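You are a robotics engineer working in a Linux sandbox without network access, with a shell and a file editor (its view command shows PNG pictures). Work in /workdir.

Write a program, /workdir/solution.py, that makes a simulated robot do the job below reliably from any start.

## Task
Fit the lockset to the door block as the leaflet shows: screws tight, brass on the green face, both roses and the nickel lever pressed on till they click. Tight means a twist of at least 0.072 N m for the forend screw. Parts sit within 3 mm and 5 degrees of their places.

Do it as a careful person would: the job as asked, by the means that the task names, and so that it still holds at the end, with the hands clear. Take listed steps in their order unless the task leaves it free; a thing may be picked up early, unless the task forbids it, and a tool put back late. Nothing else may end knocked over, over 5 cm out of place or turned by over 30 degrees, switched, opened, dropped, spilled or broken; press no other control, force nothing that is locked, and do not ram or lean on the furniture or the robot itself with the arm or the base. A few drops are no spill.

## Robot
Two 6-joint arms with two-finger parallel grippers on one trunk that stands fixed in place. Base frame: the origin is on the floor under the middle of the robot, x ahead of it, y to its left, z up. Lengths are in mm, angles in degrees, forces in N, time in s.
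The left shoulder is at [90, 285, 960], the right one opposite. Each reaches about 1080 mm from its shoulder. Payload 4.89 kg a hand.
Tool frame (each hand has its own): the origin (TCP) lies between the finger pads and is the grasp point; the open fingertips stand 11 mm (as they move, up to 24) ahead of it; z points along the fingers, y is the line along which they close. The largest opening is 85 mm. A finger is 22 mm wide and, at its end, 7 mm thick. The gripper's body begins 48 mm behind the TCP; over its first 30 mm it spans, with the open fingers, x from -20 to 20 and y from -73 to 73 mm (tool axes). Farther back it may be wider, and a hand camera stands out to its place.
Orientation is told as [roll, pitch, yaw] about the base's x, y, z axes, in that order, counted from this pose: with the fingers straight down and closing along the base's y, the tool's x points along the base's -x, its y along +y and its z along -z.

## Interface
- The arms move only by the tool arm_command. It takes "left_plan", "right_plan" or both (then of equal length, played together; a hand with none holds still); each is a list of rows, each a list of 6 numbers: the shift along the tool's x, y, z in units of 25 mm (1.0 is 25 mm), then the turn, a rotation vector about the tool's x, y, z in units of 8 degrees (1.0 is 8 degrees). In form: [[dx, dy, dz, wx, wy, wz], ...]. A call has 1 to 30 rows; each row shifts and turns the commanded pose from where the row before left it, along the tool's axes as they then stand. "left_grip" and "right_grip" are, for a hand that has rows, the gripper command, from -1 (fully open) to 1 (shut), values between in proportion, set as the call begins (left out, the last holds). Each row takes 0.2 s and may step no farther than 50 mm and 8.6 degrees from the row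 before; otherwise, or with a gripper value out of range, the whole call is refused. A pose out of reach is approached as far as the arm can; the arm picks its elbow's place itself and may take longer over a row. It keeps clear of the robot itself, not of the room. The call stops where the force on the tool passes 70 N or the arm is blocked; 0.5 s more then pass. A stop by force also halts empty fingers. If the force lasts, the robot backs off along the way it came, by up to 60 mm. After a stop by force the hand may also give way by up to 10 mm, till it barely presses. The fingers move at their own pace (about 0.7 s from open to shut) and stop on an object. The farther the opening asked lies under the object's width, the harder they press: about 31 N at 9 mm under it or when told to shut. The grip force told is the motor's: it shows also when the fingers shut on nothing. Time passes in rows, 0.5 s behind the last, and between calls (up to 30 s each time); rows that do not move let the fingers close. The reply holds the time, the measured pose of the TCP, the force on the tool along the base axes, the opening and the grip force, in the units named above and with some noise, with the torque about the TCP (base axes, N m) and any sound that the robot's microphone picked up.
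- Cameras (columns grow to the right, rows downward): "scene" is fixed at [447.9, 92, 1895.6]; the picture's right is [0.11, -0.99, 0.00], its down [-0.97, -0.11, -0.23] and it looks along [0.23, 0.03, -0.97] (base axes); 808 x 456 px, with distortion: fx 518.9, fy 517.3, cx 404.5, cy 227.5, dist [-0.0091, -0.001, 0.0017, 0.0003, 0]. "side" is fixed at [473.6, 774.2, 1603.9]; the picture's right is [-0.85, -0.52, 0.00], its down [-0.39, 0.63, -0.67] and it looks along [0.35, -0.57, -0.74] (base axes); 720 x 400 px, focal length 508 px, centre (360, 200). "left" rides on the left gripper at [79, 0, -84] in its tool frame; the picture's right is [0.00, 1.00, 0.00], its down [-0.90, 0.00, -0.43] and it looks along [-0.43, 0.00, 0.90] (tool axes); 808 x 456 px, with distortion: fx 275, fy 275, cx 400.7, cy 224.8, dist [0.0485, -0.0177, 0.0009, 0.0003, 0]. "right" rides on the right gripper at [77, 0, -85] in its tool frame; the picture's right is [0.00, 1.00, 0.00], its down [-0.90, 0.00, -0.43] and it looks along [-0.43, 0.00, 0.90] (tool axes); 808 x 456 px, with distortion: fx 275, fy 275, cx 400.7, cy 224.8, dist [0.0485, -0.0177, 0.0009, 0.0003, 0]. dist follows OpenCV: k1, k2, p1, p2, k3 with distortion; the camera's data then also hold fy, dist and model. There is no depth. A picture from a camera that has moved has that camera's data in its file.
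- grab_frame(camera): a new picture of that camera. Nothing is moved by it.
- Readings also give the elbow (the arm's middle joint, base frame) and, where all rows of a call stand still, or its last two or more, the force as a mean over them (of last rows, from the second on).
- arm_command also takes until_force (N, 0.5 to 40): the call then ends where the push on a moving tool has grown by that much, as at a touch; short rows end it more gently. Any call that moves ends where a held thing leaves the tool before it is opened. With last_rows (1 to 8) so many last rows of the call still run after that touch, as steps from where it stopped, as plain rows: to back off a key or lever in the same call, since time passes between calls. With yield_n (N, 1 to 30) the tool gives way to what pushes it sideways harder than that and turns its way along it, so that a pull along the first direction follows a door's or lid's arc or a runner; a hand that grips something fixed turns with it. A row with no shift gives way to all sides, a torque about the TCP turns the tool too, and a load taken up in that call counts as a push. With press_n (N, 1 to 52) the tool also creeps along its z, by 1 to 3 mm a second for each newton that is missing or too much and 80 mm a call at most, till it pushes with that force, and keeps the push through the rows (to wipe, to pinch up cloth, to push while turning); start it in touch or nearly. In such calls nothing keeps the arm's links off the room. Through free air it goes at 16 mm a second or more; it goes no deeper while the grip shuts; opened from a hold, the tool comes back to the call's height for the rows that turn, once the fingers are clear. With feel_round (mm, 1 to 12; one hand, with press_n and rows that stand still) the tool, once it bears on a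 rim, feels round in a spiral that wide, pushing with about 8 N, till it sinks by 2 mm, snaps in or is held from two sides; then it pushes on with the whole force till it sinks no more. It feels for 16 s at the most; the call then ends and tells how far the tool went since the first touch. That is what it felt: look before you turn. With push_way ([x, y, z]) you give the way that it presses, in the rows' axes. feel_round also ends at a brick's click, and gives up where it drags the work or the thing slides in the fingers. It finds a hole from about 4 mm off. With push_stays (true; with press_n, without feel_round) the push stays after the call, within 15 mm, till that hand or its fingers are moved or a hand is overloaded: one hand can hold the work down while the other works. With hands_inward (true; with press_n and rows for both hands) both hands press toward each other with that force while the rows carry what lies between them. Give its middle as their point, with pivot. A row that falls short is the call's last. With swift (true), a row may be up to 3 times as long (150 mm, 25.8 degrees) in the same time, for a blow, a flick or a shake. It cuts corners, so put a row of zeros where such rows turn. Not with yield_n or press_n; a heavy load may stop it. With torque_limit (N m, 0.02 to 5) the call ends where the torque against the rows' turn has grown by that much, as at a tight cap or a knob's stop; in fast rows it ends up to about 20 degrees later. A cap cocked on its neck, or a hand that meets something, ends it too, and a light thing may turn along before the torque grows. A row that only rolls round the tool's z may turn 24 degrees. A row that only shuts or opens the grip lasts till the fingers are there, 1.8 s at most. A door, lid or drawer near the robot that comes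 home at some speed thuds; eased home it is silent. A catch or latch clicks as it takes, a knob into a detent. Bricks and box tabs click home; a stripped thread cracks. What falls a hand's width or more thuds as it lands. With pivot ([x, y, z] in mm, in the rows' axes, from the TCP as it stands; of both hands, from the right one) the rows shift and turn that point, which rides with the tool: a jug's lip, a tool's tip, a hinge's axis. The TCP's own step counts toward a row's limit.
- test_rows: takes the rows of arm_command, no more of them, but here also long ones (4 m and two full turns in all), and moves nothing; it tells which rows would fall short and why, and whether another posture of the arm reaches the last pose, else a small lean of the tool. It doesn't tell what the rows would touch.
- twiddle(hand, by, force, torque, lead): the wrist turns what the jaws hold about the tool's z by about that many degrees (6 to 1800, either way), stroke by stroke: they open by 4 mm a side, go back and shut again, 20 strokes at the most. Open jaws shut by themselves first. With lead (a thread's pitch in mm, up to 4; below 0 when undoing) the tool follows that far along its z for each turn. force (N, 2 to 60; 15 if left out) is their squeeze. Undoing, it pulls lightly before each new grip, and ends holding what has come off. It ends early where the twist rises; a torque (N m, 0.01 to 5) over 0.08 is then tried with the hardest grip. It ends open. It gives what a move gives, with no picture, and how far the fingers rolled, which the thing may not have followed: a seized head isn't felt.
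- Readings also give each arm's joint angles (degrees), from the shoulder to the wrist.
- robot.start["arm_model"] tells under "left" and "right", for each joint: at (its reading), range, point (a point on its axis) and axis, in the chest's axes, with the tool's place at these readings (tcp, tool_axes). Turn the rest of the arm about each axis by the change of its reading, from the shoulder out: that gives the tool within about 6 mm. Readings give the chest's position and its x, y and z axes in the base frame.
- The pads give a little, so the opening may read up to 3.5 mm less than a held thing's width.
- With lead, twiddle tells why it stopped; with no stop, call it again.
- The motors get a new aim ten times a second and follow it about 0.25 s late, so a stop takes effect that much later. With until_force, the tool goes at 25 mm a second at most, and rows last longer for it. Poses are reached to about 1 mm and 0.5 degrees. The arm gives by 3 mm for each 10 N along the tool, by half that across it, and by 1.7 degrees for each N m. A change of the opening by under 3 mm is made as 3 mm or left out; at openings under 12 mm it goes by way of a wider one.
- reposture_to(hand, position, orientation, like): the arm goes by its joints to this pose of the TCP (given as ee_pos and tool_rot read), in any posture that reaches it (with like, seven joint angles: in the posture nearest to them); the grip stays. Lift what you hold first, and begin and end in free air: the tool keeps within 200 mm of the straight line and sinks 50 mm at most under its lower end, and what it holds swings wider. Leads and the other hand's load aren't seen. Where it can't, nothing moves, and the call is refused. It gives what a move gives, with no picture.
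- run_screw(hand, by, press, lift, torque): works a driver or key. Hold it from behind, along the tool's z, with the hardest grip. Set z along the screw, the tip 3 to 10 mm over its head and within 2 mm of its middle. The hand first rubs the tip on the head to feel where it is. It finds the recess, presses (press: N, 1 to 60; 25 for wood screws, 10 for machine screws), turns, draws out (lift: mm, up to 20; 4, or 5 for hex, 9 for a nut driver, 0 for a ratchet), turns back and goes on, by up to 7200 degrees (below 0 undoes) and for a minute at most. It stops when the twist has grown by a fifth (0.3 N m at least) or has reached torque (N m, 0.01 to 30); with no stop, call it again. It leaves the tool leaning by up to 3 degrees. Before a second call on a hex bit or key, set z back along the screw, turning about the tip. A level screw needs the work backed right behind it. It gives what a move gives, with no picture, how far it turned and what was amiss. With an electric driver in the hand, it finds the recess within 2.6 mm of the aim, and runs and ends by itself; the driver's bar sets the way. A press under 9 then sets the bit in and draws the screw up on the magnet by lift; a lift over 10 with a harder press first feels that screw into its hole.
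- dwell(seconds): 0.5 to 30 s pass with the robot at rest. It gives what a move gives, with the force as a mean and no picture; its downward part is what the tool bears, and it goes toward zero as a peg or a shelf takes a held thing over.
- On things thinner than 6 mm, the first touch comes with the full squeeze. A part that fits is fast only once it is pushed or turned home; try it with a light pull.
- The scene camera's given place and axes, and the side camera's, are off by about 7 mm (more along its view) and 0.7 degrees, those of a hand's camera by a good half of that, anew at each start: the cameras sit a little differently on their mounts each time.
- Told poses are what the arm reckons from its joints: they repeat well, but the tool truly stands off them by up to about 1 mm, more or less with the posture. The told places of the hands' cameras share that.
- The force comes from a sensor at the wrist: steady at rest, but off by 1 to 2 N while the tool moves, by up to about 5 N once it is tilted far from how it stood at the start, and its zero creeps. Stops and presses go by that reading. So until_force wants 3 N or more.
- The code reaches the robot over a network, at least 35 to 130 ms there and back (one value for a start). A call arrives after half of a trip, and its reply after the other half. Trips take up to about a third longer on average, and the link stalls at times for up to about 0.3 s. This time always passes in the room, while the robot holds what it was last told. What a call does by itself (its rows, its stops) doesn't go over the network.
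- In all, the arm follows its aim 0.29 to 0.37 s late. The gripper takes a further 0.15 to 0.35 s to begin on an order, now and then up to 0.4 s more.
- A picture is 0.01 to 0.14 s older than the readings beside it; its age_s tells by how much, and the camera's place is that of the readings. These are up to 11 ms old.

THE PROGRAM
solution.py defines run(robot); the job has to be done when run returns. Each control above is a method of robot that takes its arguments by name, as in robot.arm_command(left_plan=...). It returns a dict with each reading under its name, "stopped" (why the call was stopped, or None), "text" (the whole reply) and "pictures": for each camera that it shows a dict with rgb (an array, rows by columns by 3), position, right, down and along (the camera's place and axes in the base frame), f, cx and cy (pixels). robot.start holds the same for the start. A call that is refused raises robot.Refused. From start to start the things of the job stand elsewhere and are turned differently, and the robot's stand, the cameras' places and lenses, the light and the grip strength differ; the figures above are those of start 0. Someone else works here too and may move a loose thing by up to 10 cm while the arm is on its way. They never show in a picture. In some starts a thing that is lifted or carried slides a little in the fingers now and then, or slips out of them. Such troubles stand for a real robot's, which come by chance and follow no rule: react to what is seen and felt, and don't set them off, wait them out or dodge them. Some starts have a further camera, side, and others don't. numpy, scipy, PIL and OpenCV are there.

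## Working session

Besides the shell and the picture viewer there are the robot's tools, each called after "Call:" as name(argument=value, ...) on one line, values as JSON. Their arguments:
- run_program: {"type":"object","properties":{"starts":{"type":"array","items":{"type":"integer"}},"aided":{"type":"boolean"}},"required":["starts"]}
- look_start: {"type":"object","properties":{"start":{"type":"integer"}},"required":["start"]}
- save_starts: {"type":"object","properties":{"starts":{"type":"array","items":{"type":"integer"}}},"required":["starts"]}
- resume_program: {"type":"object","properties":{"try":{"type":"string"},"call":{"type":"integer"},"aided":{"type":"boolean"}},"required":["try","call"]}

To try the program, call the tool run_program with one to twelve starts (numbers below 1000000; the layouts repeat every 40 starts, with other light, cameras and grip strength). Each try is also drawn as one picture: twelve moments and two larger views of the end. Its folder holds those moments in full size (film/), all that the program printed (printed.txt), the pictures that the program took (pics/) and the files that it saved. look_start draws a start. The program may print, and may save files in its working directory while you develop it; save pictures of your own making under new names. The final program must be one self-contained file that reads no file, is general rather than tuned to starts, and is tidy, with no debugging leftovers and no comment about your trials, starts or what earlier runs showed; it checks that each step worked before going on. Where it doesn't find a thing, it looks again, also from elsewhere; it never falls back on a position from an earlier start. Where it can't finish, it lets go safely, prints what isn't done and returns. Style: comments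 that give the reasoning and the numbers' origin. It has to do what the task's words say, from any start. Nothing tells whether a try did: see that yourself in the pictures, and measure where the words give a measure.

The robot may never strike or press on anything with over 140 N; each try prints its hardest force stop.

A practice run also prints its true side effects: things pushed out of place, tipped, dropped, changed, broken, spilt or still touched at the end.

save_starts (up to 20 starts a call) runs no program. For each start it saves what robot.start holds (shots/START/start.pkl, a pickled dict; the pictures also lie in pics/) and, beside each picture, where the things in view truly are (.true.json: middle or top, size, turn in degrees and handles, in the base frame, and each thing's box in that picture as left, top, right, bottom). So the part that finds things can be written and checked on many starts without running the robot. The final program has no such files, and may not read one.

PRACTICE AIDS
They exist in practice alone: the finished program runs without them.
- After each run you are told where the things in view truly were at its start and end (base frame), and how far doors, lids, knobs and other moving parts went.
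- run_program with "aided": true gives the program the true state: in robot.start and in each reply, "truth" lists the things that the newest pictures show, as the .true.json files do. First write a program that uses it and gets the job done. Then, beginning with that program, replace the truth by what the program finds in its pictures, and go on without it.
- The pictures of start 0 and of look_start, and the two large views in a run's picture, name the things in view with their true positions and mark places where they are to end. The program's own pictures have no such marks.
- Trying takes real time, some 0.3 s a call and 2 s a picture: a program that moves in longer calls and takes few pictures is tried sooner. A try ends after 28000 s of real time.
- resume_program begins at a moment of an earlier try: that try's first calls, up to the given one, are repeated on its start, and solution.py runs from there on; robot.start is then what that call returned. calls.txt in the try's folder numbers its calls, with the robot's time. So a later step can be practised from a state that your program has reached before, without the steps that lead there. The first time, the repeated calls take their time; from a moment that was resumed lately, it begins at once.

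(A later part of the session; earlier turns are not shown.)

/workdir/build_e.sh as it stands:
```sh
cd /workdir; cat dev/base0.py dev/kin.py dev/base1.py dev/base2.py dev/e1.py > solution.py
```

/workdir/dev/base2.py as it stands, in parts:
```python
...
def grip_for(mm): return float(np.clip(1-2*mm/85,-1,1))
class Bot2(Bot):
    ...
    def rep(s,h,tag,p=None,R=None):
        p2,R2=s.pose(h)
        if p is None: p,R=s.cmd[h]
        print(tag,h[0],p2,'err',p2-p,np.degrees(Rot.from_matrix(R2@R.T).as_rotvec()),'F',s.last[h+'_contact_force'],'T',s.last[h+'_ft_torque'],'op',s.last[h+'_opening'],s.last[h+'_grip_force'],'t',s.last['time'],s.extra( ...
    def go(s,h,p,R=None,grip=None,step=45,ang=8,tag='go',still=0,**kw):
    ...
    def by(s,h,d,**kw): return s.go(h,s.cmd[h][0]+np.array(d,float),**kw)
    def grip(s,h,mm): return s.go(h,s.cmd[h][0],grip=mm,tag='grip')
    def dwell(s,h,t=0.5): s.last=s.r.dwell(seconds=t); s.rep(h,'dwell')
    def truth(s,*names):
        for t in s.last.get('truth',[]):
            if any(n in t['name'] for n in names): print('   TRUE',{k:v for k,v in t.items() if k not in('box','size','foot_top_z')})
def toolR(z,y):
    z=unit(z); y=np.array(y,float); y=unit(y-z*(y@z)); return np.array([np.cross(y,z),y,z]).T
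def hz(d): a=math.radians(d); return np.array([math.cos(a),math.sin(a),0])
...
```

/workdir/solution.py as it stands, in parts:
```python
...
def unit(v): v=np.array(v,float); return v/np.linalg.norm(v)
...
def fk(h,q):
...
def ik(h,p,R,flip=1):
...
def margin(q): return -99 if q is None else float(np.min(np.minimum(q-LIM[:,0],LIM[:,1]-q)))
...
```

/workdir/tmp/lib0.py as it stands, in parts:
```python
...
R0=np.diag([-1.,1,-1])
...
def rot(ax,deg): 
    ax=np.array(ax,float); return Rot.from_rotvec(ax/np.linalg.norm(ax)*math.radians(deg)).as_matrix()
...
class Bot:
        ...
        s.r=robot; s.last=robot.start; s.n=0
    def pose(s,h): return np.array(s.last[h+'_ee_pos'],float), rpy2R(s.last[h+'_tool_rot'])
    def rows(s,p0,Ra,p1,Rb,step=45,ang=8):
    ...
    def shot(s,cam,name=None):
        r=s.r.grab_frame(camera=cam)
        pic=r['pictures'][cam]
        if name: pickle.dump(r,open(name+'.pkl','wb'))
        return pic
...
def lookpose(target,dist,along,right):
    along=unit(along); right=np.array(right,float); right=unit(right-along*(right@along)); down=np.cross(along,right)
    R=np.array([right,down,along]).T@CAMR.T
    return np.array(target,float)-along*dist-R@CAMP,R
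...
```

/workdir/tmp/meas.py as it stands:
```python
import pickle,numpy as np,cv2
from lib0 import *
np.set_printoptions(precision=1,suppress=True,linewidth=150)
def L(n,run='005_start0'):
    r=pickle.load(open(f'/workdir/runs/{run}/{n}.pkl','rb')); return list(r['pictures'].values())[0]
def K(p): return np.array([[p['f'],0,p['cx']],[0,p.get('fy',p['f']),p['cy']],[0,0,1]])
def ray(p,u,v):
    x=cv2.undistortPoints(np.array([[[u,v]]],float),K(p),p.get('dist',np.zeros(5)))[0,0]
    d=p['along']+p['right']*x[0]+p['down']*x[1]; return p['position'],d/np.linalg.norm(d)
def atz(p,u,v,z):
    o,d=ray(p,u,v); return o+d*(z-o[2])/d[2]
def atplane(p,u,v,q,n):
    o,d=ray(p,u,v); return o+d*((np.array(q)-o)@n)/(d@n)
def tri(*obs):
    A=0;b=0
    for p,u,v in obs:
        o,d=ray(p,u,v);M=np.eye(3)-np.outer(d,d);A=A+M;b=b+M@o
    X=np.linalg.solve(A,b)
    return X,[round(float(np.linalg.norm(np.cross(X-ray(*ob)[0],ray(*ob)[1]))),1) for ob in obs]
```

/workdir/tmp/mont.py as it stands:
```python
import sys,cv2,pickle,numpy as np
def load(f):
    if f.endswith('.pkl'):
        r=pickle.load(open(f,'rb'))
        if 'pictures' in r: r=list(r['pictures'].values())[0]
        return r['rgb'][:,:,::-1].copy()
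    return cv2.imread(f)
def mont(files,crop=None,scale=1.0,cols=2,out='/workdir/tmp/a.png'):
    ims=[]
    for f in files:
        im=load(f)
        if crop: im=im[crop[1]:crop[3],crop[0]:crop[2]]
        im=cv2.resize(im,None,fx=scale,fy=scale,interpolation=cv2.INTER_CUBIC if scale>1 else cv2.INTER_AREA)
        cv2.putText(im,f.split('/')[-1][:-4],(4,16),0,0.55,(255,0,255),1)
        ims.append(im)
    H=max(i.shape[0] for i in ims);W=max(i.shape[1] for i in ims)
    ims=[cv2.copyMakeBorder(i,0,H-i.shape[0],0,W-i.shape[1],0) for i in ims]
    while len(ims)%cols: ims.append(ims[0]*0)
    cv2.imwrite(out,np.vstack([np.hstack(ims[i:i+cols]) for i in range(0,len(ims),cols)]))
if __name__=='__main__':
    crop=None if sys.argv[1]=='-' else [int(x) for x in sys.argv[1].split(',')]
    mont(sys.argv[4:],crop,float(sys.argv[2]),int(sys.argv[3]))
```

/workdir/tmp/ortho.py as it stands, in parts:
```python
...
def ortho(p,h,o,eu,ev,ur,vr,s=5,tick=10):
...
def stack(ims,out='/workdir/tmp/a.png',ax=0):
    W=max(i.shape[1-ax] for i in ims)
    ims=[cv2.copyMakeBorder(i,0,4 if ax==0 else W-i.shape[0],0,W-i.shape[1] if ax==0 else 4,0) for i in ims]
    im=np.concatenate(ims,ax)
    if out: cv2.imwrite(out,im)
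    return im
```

Call:
resume_program(try="009_start0", call=37, aided=true)

```text
start 0: the program ran to its end; ended at 67 s after 9 calls; force stops 0; side effects: lk screw0 is still touched; picture: runs/010_start0/film.png
truly, at the start (base frame, mm): mortise lock middle [842.0, 338.0, 780.0], turned -79.0 degrees; brass lever middle [664.0, 379.0, 729.0], turned 12.0 degrees; thumbturn cylinder middle [620.0, 72.0, 757.0], turned 157.0 degrees; forend screw middle [749.0, -122.0, 723.0], turned -146.0 degrees; forend screw middle [746.0, 236.0, 723.0], turned 109.0 degrees; brass rose middle [661.0, 219.0, 725.0], turned -175.0 degrees; nickel rose middle [882.0, 12.0, 725.0], turned 80.0 degrees; nickel lever middle [690.0, -228.0, 729.0], turned -52.0 degrees; drilled block middle [680.0, -50.0, 729.0], turned -90.0 degrees; electric cross screwdriver middle [918.0, -172.0, 879.0], turned -69.0 degrees
truly, at the end (base frame, mm): mortise lock middle [770.0, 130.0, 869.0], turned -90.0 degrees; brass lever middle [664.0, 379.0, 729.0], turned 12.0 degrees; thumbturn cylinder middle [620.0, 72.0, 757.0], turned 157.0 degrees; forend screw middle [796.0, 98.0, 930.0], turned 125.0 degrees; forend screw middle [746.0, 236.0, 723.0], turned 109.0 degrees; brass rose middle [661.0, 219.0, 725.0], turned -175.0 degrees; nickel rose middle [882.0, 12.0, 725.0], turned 80.0 degrees; nickel lever middle [690.0, -228.0, 729.0], turned -52.0 degrees; drilled block middle [680.0, -50.0, 729.0], turned -90.0 degrees; electric cross screwdriver middle [918.0, -172.0, 879.0], turned -69.0 degrees; way bar (green end pushed in: it drives in; red: o middle [914.0, -174.0, 828.0], slid to 5.0 (shut -5.0, open 5.0); slotted block middle [842.0, 338.0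, 742.0], turned -79.0 degrees; electric cross screwdriver shaft middle [919.0, -172.0, 775.0], turned to -0.0 degrees (shut 0.0, open 360.0); tool block middle [934.0, -211.0, 755.0], turned -69.0 degrees; cross screwdriver middle [949.0, -250.0, 821.0], turned -69.0 degrees; leaflet middle [1122.0, 318.0, 853.0], turned -87.0 degrees
truly, parts that move: way bar (green end pushed in: it drives in; red: o slides from -5 (shut) to 5 (open) mm: 5 at the start, 5 to 5 on the way, 5 at the end; electric cross screwdriver shaft turns from 0 (shut) to 360 (open) degrees: -0 at the start, -0 to -0 on the way, -0 at the end
go l [ 700.2    1.4 1019.3] err [ 0.2  1.4 -0.7] [-0.1 -0.1  0. ] F [-0.3, 0.3, -0.5] T [-0.06, -0.07, 0.0] op 8.8 30.4 t 57.7 
go l [ 803.6  121.5 1012.7] err [-21.3 -25.4   0.5] [-8.1 16.9 20.2] F [0.7, 0.1, -0.5] T [-0.03, -0.04, -0.06] op 8.8 30.7 t 61.8 left hand out of reach, approached as far as the arm can: row 17 (row 17: joint 6 at its end (1 is at the shoulder); short by 5.0 mm and 4.0 degrees)
go r [813.   94.3 964.3] err [-0.6 -0.3  1.4] [-0.1  0.3  0.1] F [0.8, 0.2, -2.1] T [0.15, -0.06, -0.02] op 85.3 0.0 t 63.9 
go l [785.5 114.  953.3] err [-39.4 -32.9  17.1] [-9.2 18.9 19.4] F [8.8, 17.5, 31.0] T [-0.78, 1.46, -0.74] op 8.8 30.5 t 65.4 
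   TRUE {'name': 'forend screw', 'centre': [797.0, 98.0, 931.0], 'yaw': 125.0, 'tilt': 22}
   TRUE {'name': 'forend screw', 'centre': [746.0, 236.0, 723.0], 'yaw': 109.0, 'tilt': 83}
go l [784.7 113.6 951.6] err [-40.2 -33.3  33.4] [-9.2 19.  19.5] F [0.8, 0.8, 0.5] T [0.0, 0.04, -0.12] op 8.8 30.6 t 66.9 stopped in row 3 (left hand): the force on the tool changed by as much as was asked (hand on the other arm); the commanded pose now lies on the row's line, as far along as the tool got
   TRUE {'name': 'forend screw', 'centre': [796.0, 98.0, 929.0], 'yaw': 125.0, 'tilt': 22}
   TRUE {'name': 'forend screw', 'centre': [746.0, 236.0, 723.0], 'yaw': 109.0, 'tilt': 83}
tip [793.1  95.7 918.1]
```

```bash
cd /workdir
python3 - <<'E'
from solution import *
hl=np.array([-4.5,0.,23.3]); sl=unit([-1,0,0.28]); tip=hl+22*sl
for az in range(-150,60,15):
    zl=unit(np.array([0,0,1.])-sl*sl[2]); A=np.array([sl,zl,np.cross(sl,zl)]).T; B=np.array([-Z,hz(az),np.cross(-Z,hz(az))]).T
    R=B@A.T;H=np.array([770.5+68,130.6,899.6]);print(az,ik('left',H-R@tip,R),ik('left',H-R@tip,R,-1))
print(ik('left',[700.2,1.4,1019.3],toolR(hz(-83.7)*.17-Z*.98,hz(6.3))))
E
cat >> dev/base2.py <<'E'
def jgo(b,h,p,R,grip=None,still=2,tag='jgo'):
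    p0,Ra=b.cmd[h]; q0=ik(h,p0,Ra); q1=ik(h,p,R); assert margin(q1)>2,(q1,)
    n=1
    while True:
        P=[(p0,Ra)]+[(lambda f:(f[0][-1],f[1]))(fk(h,q0+(q1-q0)*k/n)) for k in range(1,n+1)]
        rows=[]
        for (a,A),(c,C) in zip(P,P[1:]): rows.append(list(A.T@(c-a)/25)+list(np.degrees(Rot.from_matrix(A.T@C).as_rotvec())/8))
        r=np.array(rows)
        if np.linalg.norm(r[:,:3],axis=1).max()<1.9 and np.linalg.norm(r[:,3:],axis=1).max()<1.05: break
        n+=1
    rows=r.tolist()+[[0]*6]*still
    for i in range(0,len(rows),30):
        a={h+'_plan':rows[i:i+30]}
        if grip is not None: a[h+'_grip']=grip_for(grip)
        b.last=b.r.arm_command(**a)
    b.cmd[h]=(np.array(p,float),R); b.rep(h,tag)
E
```

```text
-150 None None
-135 None None
-120 None None
-105 [-6.1 65.3 33.6 46.8 26.1 34.9] None
-90 [-7.3 51.3 67.1 94.  17.2 64.5] None
-75 [ -7.3  51.   83.2 159.8  17.4 116.6] [ -7.3  71.6  26.3 -56.6 -17.4 -63.4]
-60 [ -5.7  52.5  88.3 196.5  28.6 149.1] [ -5.7  51.6  60.  -12.7 -28.6 -30.9]
-45 [ -2.3  51.2  93.9 212.6  44.9 163.7] [ -2.3  42.3  75.8   5.6 -44.9 -16.3]
-30 [  2.9  50.   97.6 220.1  64.  172.1] [  2.9  37.8  83.4  13.7 -64.   -7.9]
-15 [  9.4  50.1  97.7 222.   84.6 178.5] [  9.4  37.   84.7  16.  -84.6  -1.5]
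0 [  16.    51.6   93.8  219.1  105.4 -175.6] [  16.    39.6   80.1   13.4 -105.4    4.4]
15 [  21.6   54.5   86.4  211.6  125.  -168.7] [  21.6   45.6   69.3    5.7 -125.    11.3]
30 [  25.6   58.2   76.7  198.4  142.6 -158.5] [  25.6   55.9   50.5   -9.9 -142.6   21.5]
45 [  27.9   60.9   67.2  174.4  157.  -138.7] None
[ 20.3  34.4  64.5 103.3  81.2 -63.1]
```

```bash
cd /workdir; cat > dev/e1.py <<'E'
def run(robot):
    b=Bot2(robot); h='left'
    hl=np.array([-4.5,0.,23.3]); sl=unit([-1,0,0.28]); tip=hl+22*sl
    az=-65
    zl=unit(np.array([0,0,1.])-sl*sl[2]); A=np.array([sl,zl,np.cross(sl,zl)]).T; B=np.array([-Z,hz(az),np.cross(-Z,hz(az))]).T
    R=B@A.T
    H=np.array([770.5+68,130.6,899.6])
    b.go(h,[700,100,1050]); jgo(b,h,H+100*Z-R@tip,R)
    b.go('right',*lookpose(H+[0,0,10],230,[0.6,1,-0.45],[-1,0,0]))
    b.go(h,H+4*Z-R@tip,still=2); b.shot(h,'pre'); b.shot('right','pre_r'); b.truth('forend')
    b.go(h,H-14*Z-R@tip,until_force=3,step=1.5); b.shot(h,'in'); b.shot('right','in_r'); b.truth('forend')
    print('tip',b.pose(h)[0]+b.pose(h)[1]@tip)
E
sh build_e.sh; cat > tmp/last.sh <<'E'
d=$(ls -d /workdir/runs/*/ | tail -1); echo $d; cut -c1-${1:-260} $d/printed.txt | tail -${2:-40}
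E
```

```text
(no output)
```

Call:
resume_program(try="009_start0", call=37, aided=true)

```text
start 0: the program ran to its end; ended at 70 s after 9 calls; force stops 0; side effects: lk screw0 is still touched; picture: runs/011_start0/film.png
truly, at the start (base frame, mm): mortise lock middle [842.0, 338.0, 780.0], turned -79.0 degrees; brass lever middle [664.0, 379.0, 729.0], turned 12.0 degrees; thumbturn cylinder middle [620.0, 72.0, 757.0], turned 157.0 degrees; forend screw middle [749.0, -122.0, 723.0], turned -146.0 degrees; forend screw middle [746.0, 236.0, 723.0], turned 109.0 degrees; brass rose middle [661.0, 219.0, 725.0], turned -175.0 degrees; nickel rose middle [882.0, 12.0, 725.0], turned 80.0 degrees; nickel lever middle [690.0, -228.0, 729.0], turned -52.0 degrees; drilled block middle [680.0, -50.0, 729.0], turned -90.0 degrees; electric cross screwdriver middle [918.0, -172.0, 879.0], turned -69.0 degrees
truly, at the end (base frame, mm): mortise lock middle [770.0, 130.0, 869.0], turned -90.0 degrees; brass lever middle [664.0, 379.0, 729.0], turned 12.0 degrees; thumbturn cylinder middle [620.0, 72.0, 757.0], turned 157.0 degrees; forend screw middle [839.0, 131.0, 912.0], turned 90.0 degrees; forend screw middle [746.0, 236.0, 723.0], turned 109.0 degrees; brass rose middle [661.0, 219.0, 725.0], turned -175.0 degrees; nickel rose middle [882.0, 12.0, 725.0], turned 80.0 degrees; nickel lever middle [690.0, -228.0, 729.0], turned -52.0 degrees; slotted block middle [842.0, 338.0, 742.0], turned -79.0 degrees; electric cross screwdriver middle [918.0, -172.0, 879.0], turned -69.0 degrees; drilled block middle [680.0, -50.0, 729.0], turned -90.0 degrees; way bar (green end pushed in: it drives in; red: o middle [914.0, -174.0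, 828.0], slid to 5.0 (shut -5.0, open 5.0); electric cross screwdriver shaft middle [919.0, -172.0, 775.0], turned to -0.0 degrees (shut 0.0, open 360.0); leaflet middle [1122.0, 318.0, 853.0], turned -87.0 degrees; cross screwdriver middle [949.0, -250.0, 821.0], turned -69.0 degrees; tool block middle [934.0, -211.0, 755.0], turned -69.0 degrees
truly, parts that move: way bar (green end pushed in: it drives in; red: o slides from -5 (shut) to 5 (open) mm: 5 at the start, 5 to 5 on the way, 5 at the end; electric cross screwdriver shaft turns from 0 (shut) to 360 (open) degrees: -0 at the start, -0 to -0 on the way, -0 at the end
go l [ 700.8  101.6 1049. ] err [ 0.8  1.6 -1. ] [-0.1 -0.1  0. ] F [-0.1, 0.3, -0.2] T [-0.05, -0.02, -0.02] op 8.8 30.9 t 58.1 
jgo l [ 829.9  150.9 1030.4] err [ 0.4  1.1 -1.8] [-0.3 -0.2 -0.3] F [0.5, -0.4, -0.8] T [-0.01, -0.06, -0.11] op 8.8 30.6 t 64.8 
go r [779.8  48.6 983.6] err [-1.1  0.2 -0.1] [0.1 0.  0.3] F [0.5, 0.3, -2.0] T [0.11, -0.11, -0.05] op 85.3 0.0 t 66.7 
go l [830.3 150.6 934.7] err [ 0.8  0.8 -1.5] [-0.2 -0.2 -0.3] F [0.8, 0.2, -0.2] T [0.02, -0.02, -0.15] op 8.8 30.6 t 68.4 
   TRUE {'name': 'forend screw', 'centre': [839.0, 131.0, 914.0], 'yaw': 91.0, 'tilt': 0}
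   TRUE {'name': 'forend screw', 'centre': [746.0, 236.0, 723.0], 'yaw': 109.0, 'tilt': 83}
go l [830.2 150.7 932.4] err [ 0.7  0.9 14.2] [-0.2 -0.2 -0.2] F [0.7, 0.0, -0.4] T [-0.02, -0.01, -0.14] op 8.8 30.8 t 70.2 stopped in row 5 (left hand): TOUCH
   TRUE {'name': 'forend screw', 'centre': [839.0, 131.0, 912.0], 'yaw': 90.0, 'tilt': 1}
   TRUE {'name': 'forend screw', 'centre': [746.0, 236.0, 723.0], 'yaw': 109.0, 'tilt': 83}
tip [839.2 131.3 899.9]
```

```bash
cd /workdir/runs/011_start0; python3 ../../tmp/mont.py 330,170,480,310 3 4 pre.pkl in.pkl pre_r.pkl in_r.pkl
```

```text
(no output)
```

View /workdir/tmp/a.png

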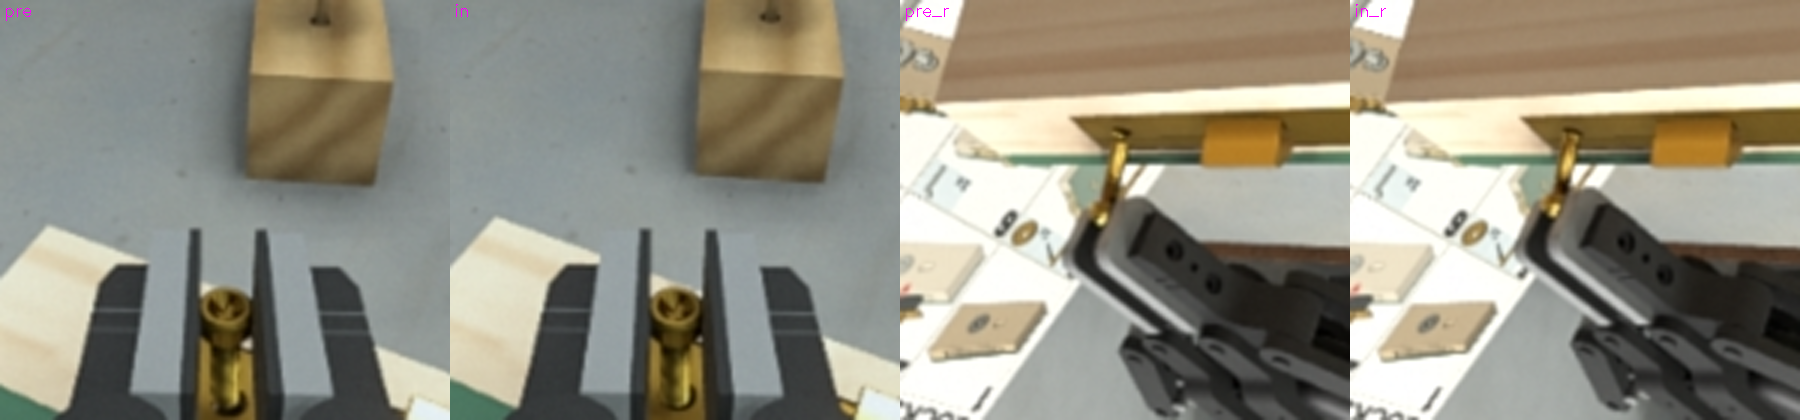

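```bash
cd /workdir; cat > dev/e1.py <<'E'
def run(robot):
    b=Bot2(robot); h='left'
    hl=np.array([-4.5,0.,23.3]); sl=unit([-1,0,0.28]); tip=hl+22*sl
    b.by(h,[-0.4,-0.5,1.0],still=2); 
    b.by(h,[0,0,-14],until_force=3,step=1.5); b.shot(h,'in'); b.shot('right','in_r'); b.truth('forend')
    print('tip',b.pose(h)[0]+b.pose(h)[1]@tip)
    b.grip(h,16); b.shot('right','rel_r'); b.truth('forend')
    b.go(h,b.cmd[h][0]-b.cmd[h][1][:,2]*30); b.by(h,[0,0,80]); b.shot('right','rel2_r'); b.truth('forend')
    H=np.array([770.5+68,130.6,899.6])
    jgo(b,h,H+Z*80,R0,grip=18); b.shot(h,'top'); b.truth('forend')
E
sh build_e.sh
```

```text
(no output)
```

Call:
resume_program(try="011_start0", call=46, aided=true)

```text
start 0: the program ran to its end; ended at 84 s after 11 calls; force stops 0; side effects: none; picture: runs/012_start0/film.png
truly, at the start (base frame, mm): mortise lock middle [842.0, 338.0, 780.0], turned -79.0 degrees; brass lever middle [664.0, 379.0, 729.0], turned 12.0 degrees; thumbturn cylinder middle [620.0, 72.0, 757.0], turned 157.0 degrees; forend screw middle [749.0, -122.0, 723.0], turned -146.0 degrees; forend screw middle [746.0, 236.0, 723.0], turned 109.0 degrees; brass rose middle [661.0, 219.0, 725.0], turned -175.0 degrees; nickel rose middle [882.0, 12.0, 725.0], turned 80.0 degrees; nickel lever middle [690.0, -228.0, 729.0], turned -52.0 degrees; drilled block middle [680.0, -50.0, 729.0], turned -90.0 degrees; electric cross screwdriver middle [918.0, -172.0, 879.0], turned -69.0 degrees
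truly, at the end (base frame, mm): mortise lock middle [770.0, 130.0, 869.0], turned -90.0 degrees; brass lever middle [664.0, 379.0, 729.0], turned 12.0 degrees; thumbturn cylinder middle [620.0, 72.0, 757.0], turned 157.0 degrees; forend screw middle [838.0, 130.0, 897.0], turned 105.0 degrees; forend screw middle [746.0, 236.0, 723.0], turned 109.0 degrees; brass rose middle [661.0, 219.0, 725.0], turned -175.0 degrees; nickel rose middle [882.0, 12.0, 725.0], turned 80.0 degrees; nickel lever middle [690.0, -228.0, 729.0], turned -52.0 degrees; electric cross screwdriver middle [918.0, -172.0, 879.0], turned -69.0 degrees; drilled block middle [680.0, -50.0, 729.0], turned -90.0 degrees; way bar (green end pushed in: it drives in; red: o middle [914.0, -174.0, 828.0], slid to 5.0 (shut -5.0, open 5.0); slotted block middle [842.0, 338.0, 742.0], turned -79.0 degrees; electric cross screwdriver shaft middle [919.0, -172.0, 775.0], turned to -0.0 degrees (shut 0.0, open 360.0); cross screwdriver middle [949.0, -250.0, 821.0], turned -69.0 degrees; tool block middle [934.0, -211.0, 755.0], turned -69.0 degrees; leaflet middle [1122.0, 318.0, 853.0], turned -87.0 degrees
truly, parts that move: way bar (green end pushed in: it drives in; red: o slides from -5 (shut) to 5 (open) mm: 5 at the start, 5 to 5 on the way, 5 at the end; electric cross screwdriver shaft turns from 0 (shut) to 360 (open) degrees: -0 at the start, -0 to -0 on the way, -0 at the end
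go l [830.1 149.5 933.4] err [ 0.4 -0.8  0.1] [ 0.  -0.   0.1] F [0.5, 0.3, -0.4] T [-0.04, -0.02, -0.12] op 8.8 30.6 t 71.8 
go l [830.  149.4 919.8] err [ 0.3 -0.9  0.5] [0. 0. 0.] F [0.4, 0.0, -0.1] T [0.04, -0.01, -0.08] op 8.8 30.5 t 74.5 
   TRUE {'name': 'forend screw', 'centre': [839.0, 130.0, 899.0], 'yaw': 90.0, 'tilt': 1}
   TRUE {'name': 'forend screw', 'centre': [746.0, 236.0, 723.0], 'yaw': 109.0, 'tilt': 83}
tip [839.  130.  887.3]
grip l [830.  149.4 919.9] err [ 0.3 -0.9  0.6] [0. 0. 0.] F [0.7, 0.0, 0.0] T [0.03, 0.0, -0.13] op 15.6 0.0 t 76.0 
   TRUE {'name': 'forend screw', 'centre': [838.0, 130.0, 897.0], 'yaw': 105.0, 'tilt': 0}
   TRUE {'name': 'forend screw', 'centre': [746.0, 236.0, 723.0], 'yaw': 109.0, 'tilt': 83}
go l [817.5 175.8 927.8] err [-0.1 -0.8  0.5] [-0.1 -0.1  0.1] F [0.5, 0.1, -0.7] T [-0.07, -0.07, -0.12] op 15.6 0.1 t 77.0 
go l [ 818.  176. 1008.] err [ 0.4 -0.6  0.7] [-0.   0.   0.1] F [0.3, 0.6, -0.6] T [-0.04, -0.06, -0.11] op 15.6 0.1 t 78.1 
   TRUE {'name': 'forend screw', 'centre': [838.0, 130.0, 897.0], 'yaw': 105.0, 'tilt': 0}
   TRUE {'name': 'forend screw', 'centre': [746.0, 236.0, 723.0], 'yaw': 109.0, 'tilt': 83}
jgo l [838.9 129.5 980.1] err [ 0.4 -1.1  0.5] [-0.2  0.2  0.4] F [0.0, 0.0, -0.4] T [0.0, -0.02, -0.04] op 18.7 0.1 t 83.4 
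   TRUE {'name': 'forend screw', 'centre': [838.0, 130.0, 897.0], 'yaw': 105.0, 'tilt': 0}
   TRUE {'name': 'forend screw', 'centre': [746.0, 236.0, 723.0], 'yaw': 109.0, 'tilt': 83}
```

```bash
cd /workdir; cat > dev/e1.py <<'E'
def run(robot):
    b=Bot2(robot); h='left'
    b.go(h,[838.4,130.4,929.8],still=2); b.shot(h,'down')
    for i in range(4):
        b.last=robot.twiddle(hand=h,by=900,force=15,torque=0.1,lead=0.7); b.rep(h,'tw'); print(b.last[h+'_tool_rot'],{k:v for k,v in b.last.items() if not k.startswith(('left','right','chest','text','pic','truth'))}); b.shot('right','tw%d'%i); b.truth('forend')
E
sh build_e.sh
```

```text
(no output)
```

Call:
resume_program(try="012_start0", call=57, aided=true)

```text
start 0: the program ran to its end; ended at 272 s after 10 calls; force stops 0; side effects: none; picture: runs/013_start0/film.png
truly, at the start (base frame, mm): mortise lock middle [842.0, 338.0, 780.0], turned -79.0 degrees; brass lever middle [664.0, 379.0, 729.0], turned 12.0 degrees; thumbturn cylinder middle [620.0, 72.0, 757.0], turned 157.0 degrees; forend screw middle [749.0, -122.0, 723.0], turned -146.0 degrees; forend screw middle [746.0, 236.0, 723.0], turned 109.0 degrees; brass rose middle [661.0, 219.0, 725.0], turned -175.0 degrees; nickel rose middle [882.0, 12.0, 725.0], turned 80.0 degrees; nickel lever middle [690.0, -228.0, 729.0], turned -52.0 degrees; drilled block middle [680.0, -50.0, 729.0], turned -90.0 degrees; electric cross screwdriver middle [918.0, -172.0, 879.0], turned -69.0 degrees
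truly, at the end (base frame, mm): mortise lock middle [770.0, 130.0, 869.0], turned -90.0 degrees; brass lever middle [664.0, 379.0, 729.0], turned 12.0 degrees; thumbturn cylinder middle [620.0, 72.0, 757.0], turned 157.0 degrees; forend screw middle [838.0, 130.0, 892.0], turned 87.0 degrees; forend screw middle [746.0, 236.0, 723.0], turned 109.0 degrees; brass rose middle [661.0, 219.0, 725.0], turned -175.0 degrees; nickel rose middle [882.0, 12.0, 725.0], turned 80.0 degrees; nickel lever middle [690.0, -228.0, 729.0], turned -52.0 degrees; electric cross screwdriver middle [918.0, -172.0, 879.0], turned -69.0 degrees; slotted block middle [842.0, 338.0, 742.0], turned -79.0 degrees; drilled block middle [680.0, -50.0, 729.0], turned -90.0 degrees; way bar (green end pushed in: it drives in; red: o middle [914.0, -174.0, 828.0], slid to 5.0 (shut -5.0, open 5.0); electric cross screwdriver shaft middle [919.0, -172.0, 775.0], turned to -0.0 degrees (shut 0.0, open 360.0); leaflet middle [1122.0, 318.0, 853.0], turned -87.0 degrees; cross screwdriver middle [949.0, -250.0, 821.0], turned -69.0 degrees; tool block middle [934.0, -211.0, 755.0], turned -69.0 degrees
truly, parts that move: way bar (green end pushed in: it drives in; red: o slides from -5 (shut) to 5 (open) mm: 5 at the start, 5 to 5 on the way, 5 at the end; electric cross screwdriver shaft turns from 0 (shut) to 360 (open) degrees: -0 at the start, -0 to -0 on the way, -0 at the end
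go l [838.8 130.7 929.8] err [0.4 0.3 0. ] [-0.   0.1  0. ] F [0.2, 0.1, -0.6] T [-0.02, 0.03, -0.02] op 18.7 0.1 t 85.0 
tw l [838.1 130.5 927.2] err [-0.3  0.1 -2.6] [   0.3    0.  -170. ] F [0.1, 0.3, -0.6] T [-0.04, 0.01, -0.01] op 14.3 0.0 t 150.0 fingers rolled: 881.0 | strokes: 7
[-0.2, 0.4, -169.6] {'stopped': None, 'time': 150.0, 'fingers rolled': 881.0, 'strokes': 7}
   TRUE {'name': 'forend screw', 'centre': [838.0, 130.0, 895.0], 'yaw': -52.0, 'tilt': 0}
   TRUE {'name': 'forend screw', 'centre': [746.0, 236.0, 723.0], 'yaw': 109.0, 'tilt': 83}
tw l [838.4 130.8 925. ] err [ 0.   0.4 -4.8] [   0.2   -0.3 -160.2] F [0.0, 0.6, -0.5] T [-0.08, -0.02, 0.01] op 14.3 0.0 t 210.8 fingers rolled: 890.0 | strokes: 6
[0.0, 0.3, -159.8] {'stopped': None, 'time': 210.8, 'fingers rolled': 890.0, 'strokes': 6}
   TRUE {'name': 'forend screw', 'centre': [838.0, 130.0, 893.0], 'yaw': 137.0, 'tilt': 0}
   TRUE {'name': 'forend screw', 'centre': [746.0, 236.0, 723.0], 'yaw': 109.0, 'tilt': 83}
tw l [837.7 130.4 924. ] err [-0.7  0.  -5.8] [ 0.4 -0.9 23. ] F [0.3, 0.3, -0.3] T [-0.07, 0.04, 0.01] op 14.3 0.0 t 255.8 fingers rolled: 417.0 | strokes: 5 | stopped: the twist at the wrist rose to the torque asked for
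[0.0, -0.8, 23.4] {'stopped': 'the twist at the wrist rose to the torque asked for', 'time': 255.8, 'fingers rolled': 417.0, 'strokes': 5}
   TRUE {'name': 'forend screw', 'centre': [838.0, 130.0, 892.0], 'yaw': 89.0, 'tilt': 0}
   TRUE {'name': 'forend screw', 'centre': [746.0, 236.0, 723.0], 'yaw': 109.0, 'tilt': 83}
tw l [837.8 130.6 924. ] err [-0.6  0.2 -5.8] [  0.5  -1.  -36.3] F [-0.2, 0.4, -0.3] T [-0.08, -0.03, -0.01] op 14.8 0.2 t 271.5 fingers rolled: 42.0 | strokes: 2 | stopped: the twist at the wrist rose to the torque asked for
[0.6, -0.6, -35.9] {'stopped': 'the twist at the wrist rose to the torque asked for', 'time': 271.5, 'fingers rolled': 42.0, 'strokes': 2}
   TRUE {'name': 'forend screw', 'centre': [838.0, 130.0, 892.0], 'yaw': 87.0, 'tilt': 0}
   TRUE {'name': 'forend screw', 'centre': [746.0, 236.0, 723.0], 'yaw': 109.0, 'tilt': 83}
```

```bash
sh /workdir/tmp/last.sh 600 | grep -v '746.0, 236' | head -9
```

```text
/workdir/runs/013_start0/
go l [838.8 130.7 929.8] err [0.4 0.3 0. ] [-0.   0.1  0. ] F [0.2, 0.1, -0.6] T [-0.02, 0.03, -0.02] op 18.7 0.1 t 85.0 
tw l [838.1 130.5 927.2] err [-0.3  0.1 -2.6] [   0.3    0.  -170. ] F [0.1, 0.3, -0.6] T [-0.04, 0.01, -0.01] op 14.3 0.0 t 150.0 fingers rolled: 881.0 | strokes: 7
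[-0.2, 0.4, -169.6] {'stopped': None, 'time': 150.0, 'fingers rolled': 881.0, 'strokes': 7}
   TRUE {'name': 'forend screw', 'centre': [838.0, 130.0, 895.0], 'yaw': -52.0, 'tilt': 0}
tw l [838.4 130.8 925. ] err [ 0.   0.4 -4.8] [   0.2   -0.3 -160.2] F [0.0, 0.6, -0.5] T [-0.08, -0.02, 0.01] op 14.3 0.0 t 210.8 fingers rolled: 890.0 | strokes: 6
[0.0, 0.3, -159.8] {'stopped': None, 'time': 210.8, 'fingers rolled': 890.0, 'strokes': 6}
   TRUE {'name': 'forend screw', 'centre': [838.0, 130.0, 893.0], 'yaw': 137.0, 'tilt': 0}
tw l [837.7 130.4 924. ] err [-0.7  0.  -5.8] [ 0.4 -0.9 23. ] F [0.3, 0.3, -0.3] T [-0.07, 0.04, 0.01] op 14.3 0.0 t 255.8 fingers rolled: 417.0 | strokes: 5 | stopped: the twist at the wrist rose to the torque asked for
```

```bash
cd /workdir
cat > dev/e1.py <<'E'
def run(robot):
    b=Bot2(robot); h='left'
    for tq in (0.1,0.13,0.16,0.2,0.25,0.3,0.4):
        b.last=robot.twiddle(hand=h,by=200,force=15,torque=tq,lead=0.7); b.rep(h,'tw%.2f'%tq); b.shot('right')
        b.last=robot.grab_frame(camera='right'); print([ (t['centre'],t['yaw']) for t in b.last['truth'] if t['name']=='forend screw' and t['centre'][2]>800])
E
sh build_e.sh; tail -3 runs/013_start0/calls.txt
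```

```text
65 255.9 s grab_frame
66 271.5 s twiddle
67 271.6 s grab_frame
```

Call:
resume_program(try="013_start0", call=65, aided=true)

```text
start 0: the program ran to its end; ended at 394 s after 21 calls; force stops 0; side effects: none; picture: runs/014_start0/film.png
truly, at the start (base frame, mm): mortise lock middle [842.0, 338.0, 780.0], turned -79.0 degrees; brass lever middle [664.0, 379.0, 729.0], turned 12.0 degrees; thumbturn cylinder middle [620.0, 72.0, 757.0], turned 157.0 degrees; forend screw middle [749.0, -122.0, 723.0], turned -146.0 degrees; forend screw middle [746.0, 236.0, 723.0], turned 109.0 degrees; brass rose middle [661.0, 219.0, 725.0], turned -175.0 degrees; nickel rose middle [882.0, 12.0, 725.0], turned 80.0 degrees; nickel lever middle [690.0, -228.0, 729.0], turned -52.0 degrees; drilled block middle [680.0, -50.0, 729.0], turned -90.0 degrees; electric cross screwdriver middle [918.0, -172.0, 879.0], turned -69.0 degrees
truly, at the end (base frame, mm): mortise lock middle [770.0, 130.0, 869.0], turned -90.0 degrees; brass lever middle [664.0, 379.0, 729.0], turned 12.0 degrees; thumbturn cylinder middle [620.0, 72.0, 757.0], turned 157.0 degrees; forend screw middle [838.0, 130.0, 892.0], turned 80.0 degrees; forend screw middle [746.0, 236.0, 723.0], turned 109.0 degrees; brass rose middle [661.0, 219.0, 725.0], turned -175.0 degrees; nickel rose middle [882.0, 12.0, 725.0], turned 80.0 degrees; nickel lever middle [690.0, -228.0, 729.0], turned -52.0 degrees; electric cross screwdriver middle [918.0, -172.0, 879.0], turned -69.0 degrees; slotted block middle [842.0, 338.0, 742.0], turned -79.0 degrees; drilled block middle [680.0, -50.0, 729.0], turned -90.0 degrees; way bar (green end pushed in: it drives in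; red: o middle [914.0, -174.0, 828.0], slid to 5.0 (shut -5.0, open 5.0); electric cross screwdriver shaft middle [919.0, -172.0, 775.0], turned to -0.0 degrees (shut 0.0, open 360.0); leaflet middle [1122.0, 318.0, 853.0], turned -87.0 degrees; cross screwdriver middle [949.0, -250.0, 821.0], turned -69.0 degrees; tool block middle [934.0, -211.0, 755.0], turned -69.0 degrees
truly, parts that move: way bar (green end pushed in: it drives in; red: o slides from -5 (shut) to 5 (open) mm: 5 at the start, 5 to 5 on the way, 5 at the end; electric cross screwdriver shaft turns from 0 (shut) to 360 (open) degrees: -0 at the start, -0 to -0 on the way, -0 at the end
tw0.10 l [837.7 130.6 924.1] err [0.1 0.2 0. ] [  0.6   0.1 -59.3] F [-0.2, 0.4, -0.3] T [-0.08, -0.03, -0.01] op 14.8 0.1 t 271.5 fingers rolled: 42.0 | strokes: 2 | stopped: the twist at the wrist rose to the torque asked for
[([838.0, 130.0, 892.0], 87.0)]
tw0.13 l [837.4 130.9 924.1] err [-0.2  0.5  0. ] [  1.   -0.2 -79.2] F [0.1, 0.3, -0.8] T [-0.05, 0.01, -0.02] op 14.3 0.1 t 291.5 fingers rolled: 200.0 | strokes: 3
[([838.0, 130.0, 892.0], 85.0)]
tw0.16 l [837.6 130.5 924.1] err [0.  0.1 0. ] [  1.3  -0.2 -99.2] F [0.0, 0.5, -0.3] T [-0.09, -0.02, -0.01] op 14.3 0.0 t 311.5 fingers rolled: 200.0 | strokes: 3
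[([838.0, 130.0, 892.0], 84.0)]
tw0.20 l [837.7 129.6 923.9] err [ 0.1 -0.8 -0.2] [   1.4    0.  -119.7] F [0.3, 0.4, -0.7] T [-0.07, 0.02, -0.02] op 14.8 0.1 t 340.7 fingers rolled: 200.0 | strokes: 5
[([838.0, 130.0, 892.0], 83.0)]
tw0.25 l [837.7 130.6 924.3] err [0.1 0.2 0.2] [   1.7    0.  -139.6] F [-0.3, 0.2, -0.9] T [-0.04, -0.06, -0.02] op 15.6 0.1 t 359.5 fingers rolled: 200.0 | strokes: 2
[([838.0, 130.0, 892.0], 82.0)]
tw0.30 l [837.6 130.4 924.2] err [0.  0.  0.1] [   1.7   -0.  -159.8] F [-0.2, 0.4, -0.8] T [-0.03, -0.05, -0.01] op 14.3 0.1 t 376.6 fingers rolled: 200.0 | strokes: 2
[([838.0, 130.0, 892.0], 81.0)]
tw0.40 l [838.6 131.2 924.2] err [1.  0.8 0.1] [   2.2   -0.4 -179.7] F [0.1, 0.0, -1.2] T [0.01, -0.01, -0.02] op 14.8 0.1 t 393.7 fingers rolled: 200.0 | strokes: 2
[([838.0, 130.0, 892.0], 80.0)]
```

```bash
cd /workdir
cd tmp; python3 - <<'E'
from ortho import *
r='008_start0'
def ax(d): a=math.radians(d); return np.array([math.cos(a),math.sin(a),0]),np.array([-math.sin(a),math.cos(a),0])
Z=np.array([0,0,1.]);u,v=ax(157);c=np.array([620,72,720.])
A=ortho(L('cy1',r),'right',c,v,Z,(-26,26),(-10,85),s=7,tick=5)
B=ortho(L('cy0',r),'right',c,u,Z,(-26,26),(-15,90),s=7,tick=5)
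C=ortho(L('cy2',r),'right',c+Z*74,u,v,(-30,30),(-30,30),s=7,tick=5)
D=ortho(L('bl3',r),'left',[661,219,730],[1,0,0],[0,1,0],(-30,30),(-30,35),s=6,tick=5)
E=ortho(L('dr3',r),'right',[770.5,130.5-28,900],[1,0,0],Z,(0,60),(-85,-28),s=6,tick=5)
F=ortho(L('dl3',r),'left',[770.9,130.8+28,900],[1,0,0],Z,(0,60),(-85,-28),s=6,tick=5)
G=cv2.resize(L('nl6',r)['rgb'][130:300,300:480,::-1],None,fx=2,fy=2)
stack([A,B,stack([C,G],None),stack([D,E],None),F],ax=1)
E
```

```text
(no output)
```

View /workdir/tmp/a.png

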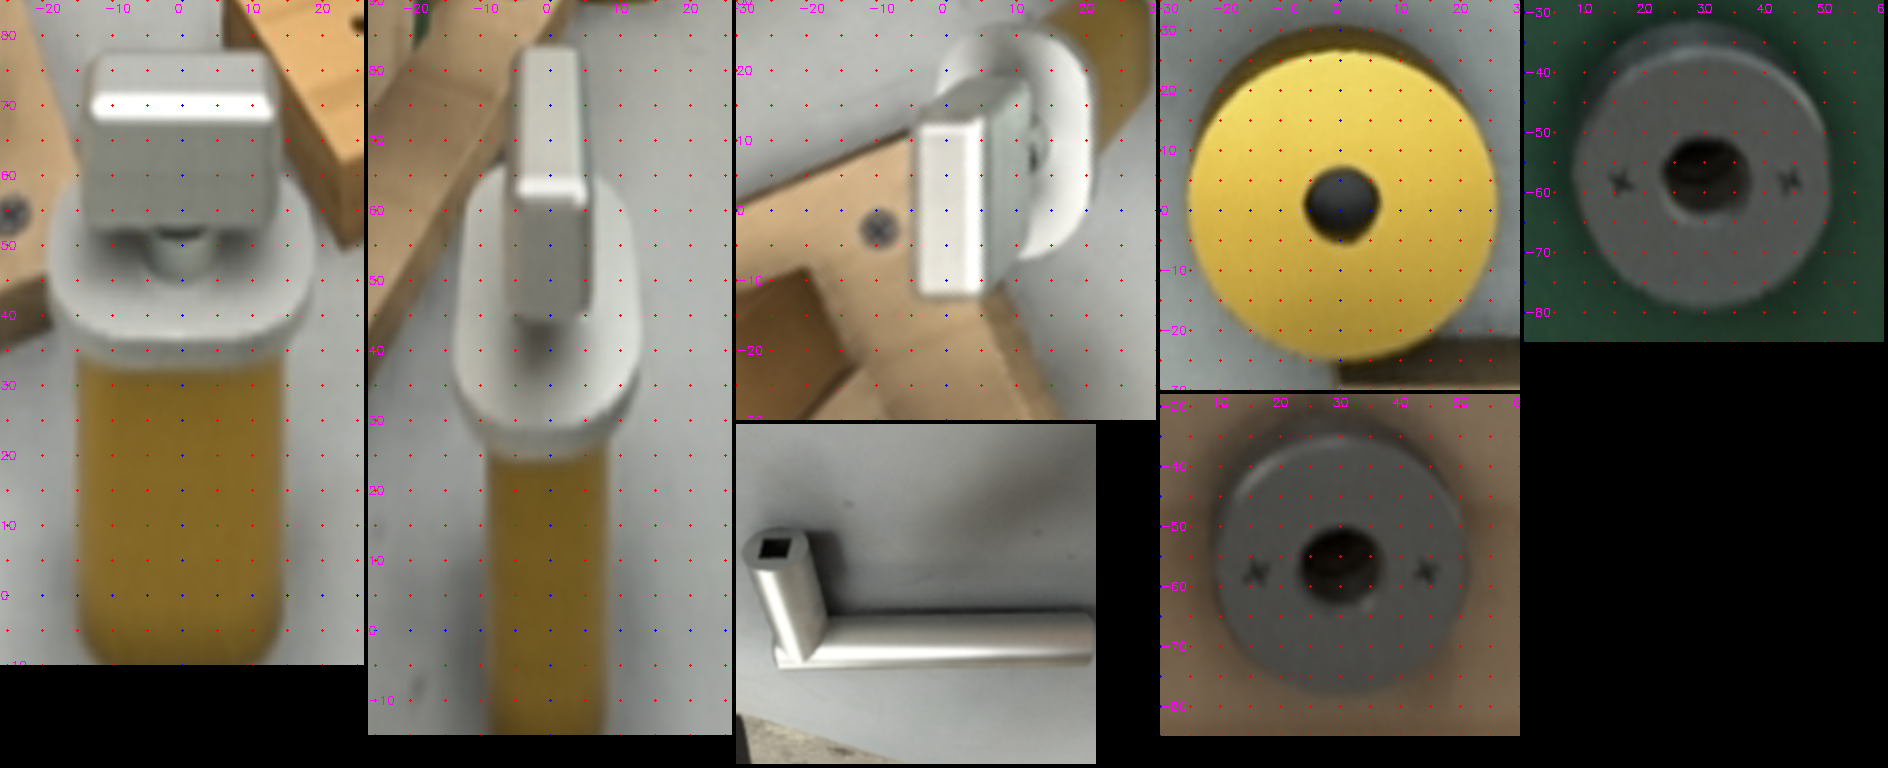

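```bash
cd /workdir
cat >> dev/base2.py <<'E'
def frame(a,b):
    a=unit(a);b=np.array(b,float);b=unit(b-a*(a@b));return np.array([a,b,np.cross(a,b)]).T
def tq(b,h,n=8):
    return np.mean([b.r.dwell(seconds=0.5)[h+'_ft_torque'] for i in range(n)],0)
E
cat > dev/e1.py <<'E'
def run(robot):
    b=Bot2(robot); h='left'
    np.set_printoptions(precision=3)
    t0=tq(b,h); b.grip(h,0); t1=tq(b,h)
    b.go(h,b.cmd[h][0],rot(Z,-20)@b.cmd[h][1],ang=2); t2=tq(b,h); b.grip(h,16); t3=tq(b,h); print(t0,t1,t2,t3)
    np.set_printoptions(precision=1)
    b.by(h,[0,0,100]); jgo(b,h,[560,400,1050],R0)
    h='right'
    a=math.radians(25); d=hz(25); R=toolR(d*math.sin(a)-Z*math.cos(a),hz(115))
    c=np.array([882,12,725.]); tipz=21.3
    low=R@[11,0,tipz]; p=c*[1,1,0]+[0,0,720.7]-3*d-low
    b.go(h,[740,-20,1020]); jgo(b,h,p-R[:,2]*60+Z*130,R,grip=64); b.go(h,p+12*Z); b.shot(h,'r_pre')
    b.go(h,p-4*Z,until_force=3,step=2); b.by(h,[0,0,0.7]); b.grip(h,0)
    pg,Rg=b.pose(h); cl=Rg.T@(c-pg); nl=Rg.T@-Z
    b.by(h,[0,0,100]); b.shot(h,'r_up'); b.truth('nickel rose'); b.by(h,[-100,-30,120])
    S=np.array([770.5+30,130.5-22,843]); n=hz(90)
    R=frame(n,Z)@frame(nl,[1,0,0]).T
    jgo(b,h,S-n*70-R@cl+Z*60,R); b.go(h,S-n*17-R@cl,still=2); b.shot(h,'r_at');b.truth('nickel rose')
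    b.go(h,S-n*3-R@cl,until_force=4,step=2); b.shot(h,'r_touch');b.truth('nickel rose'); print('gap',(S-b.pose(h)[0]-R@cl))
    b.go(h,b.cmd[h][0],still=10,press_n=25,push_way=list(nl),tag='press'); b.shot(h,'r_press');b.truth('nickel rose'); print('gap',(S-b.pose(h)[0]-R@cl))
    b.grip(h,64); b.by(h,-n*50); b.shot(h,'r_done');b.truth('nickel rose')
    # cylinder
    b.by(h,[0,-40,100])
    a=math.radians(30); d=hz(67); R=toolR(d*math.sin(a)-Z*math.cos(a),hz(157))
    c=np.array([620,72,720.]); low=R@[11,0,24]; p=c+Z*51-4*d-low
    jgo(b,h,p-R[:,2]*80+Z*40,R,grip=24); b.go(h,p-R[:,2]*40);b.go(h,p,still=2); b.grip(h,0); b.shot(h,'c_grip')
    pg,Rg=b.pose(h); cl=Rg.T@(c-pg); nl=Rg.T@-Z; dl=Rg.T@d
    b.by(h,[0,-40,60]); b.shot(h,'c_up'); b.truth('thumb'); b.by(h,[0,-80,60])
    S=np.array([770.5-27.5,130.5-22,843]); R=frame(n,[1,0,0])@frame(nl,dl).T
    jgo(b,h,S-n*60-R@cl,R); b.go(h,S-n*4-R@cl,still=2); b.shot(h,'c_at');b.truth('thumb')
    b.go(h,S+n*50-R@cl,until_force=6,step=3); b.shot(h,'c_touch');b.truth('thumb'); print('gap',(S-b.pose(h)[0]-R@cl))
E
sh build_e.sh
```

```text
(no output)
```

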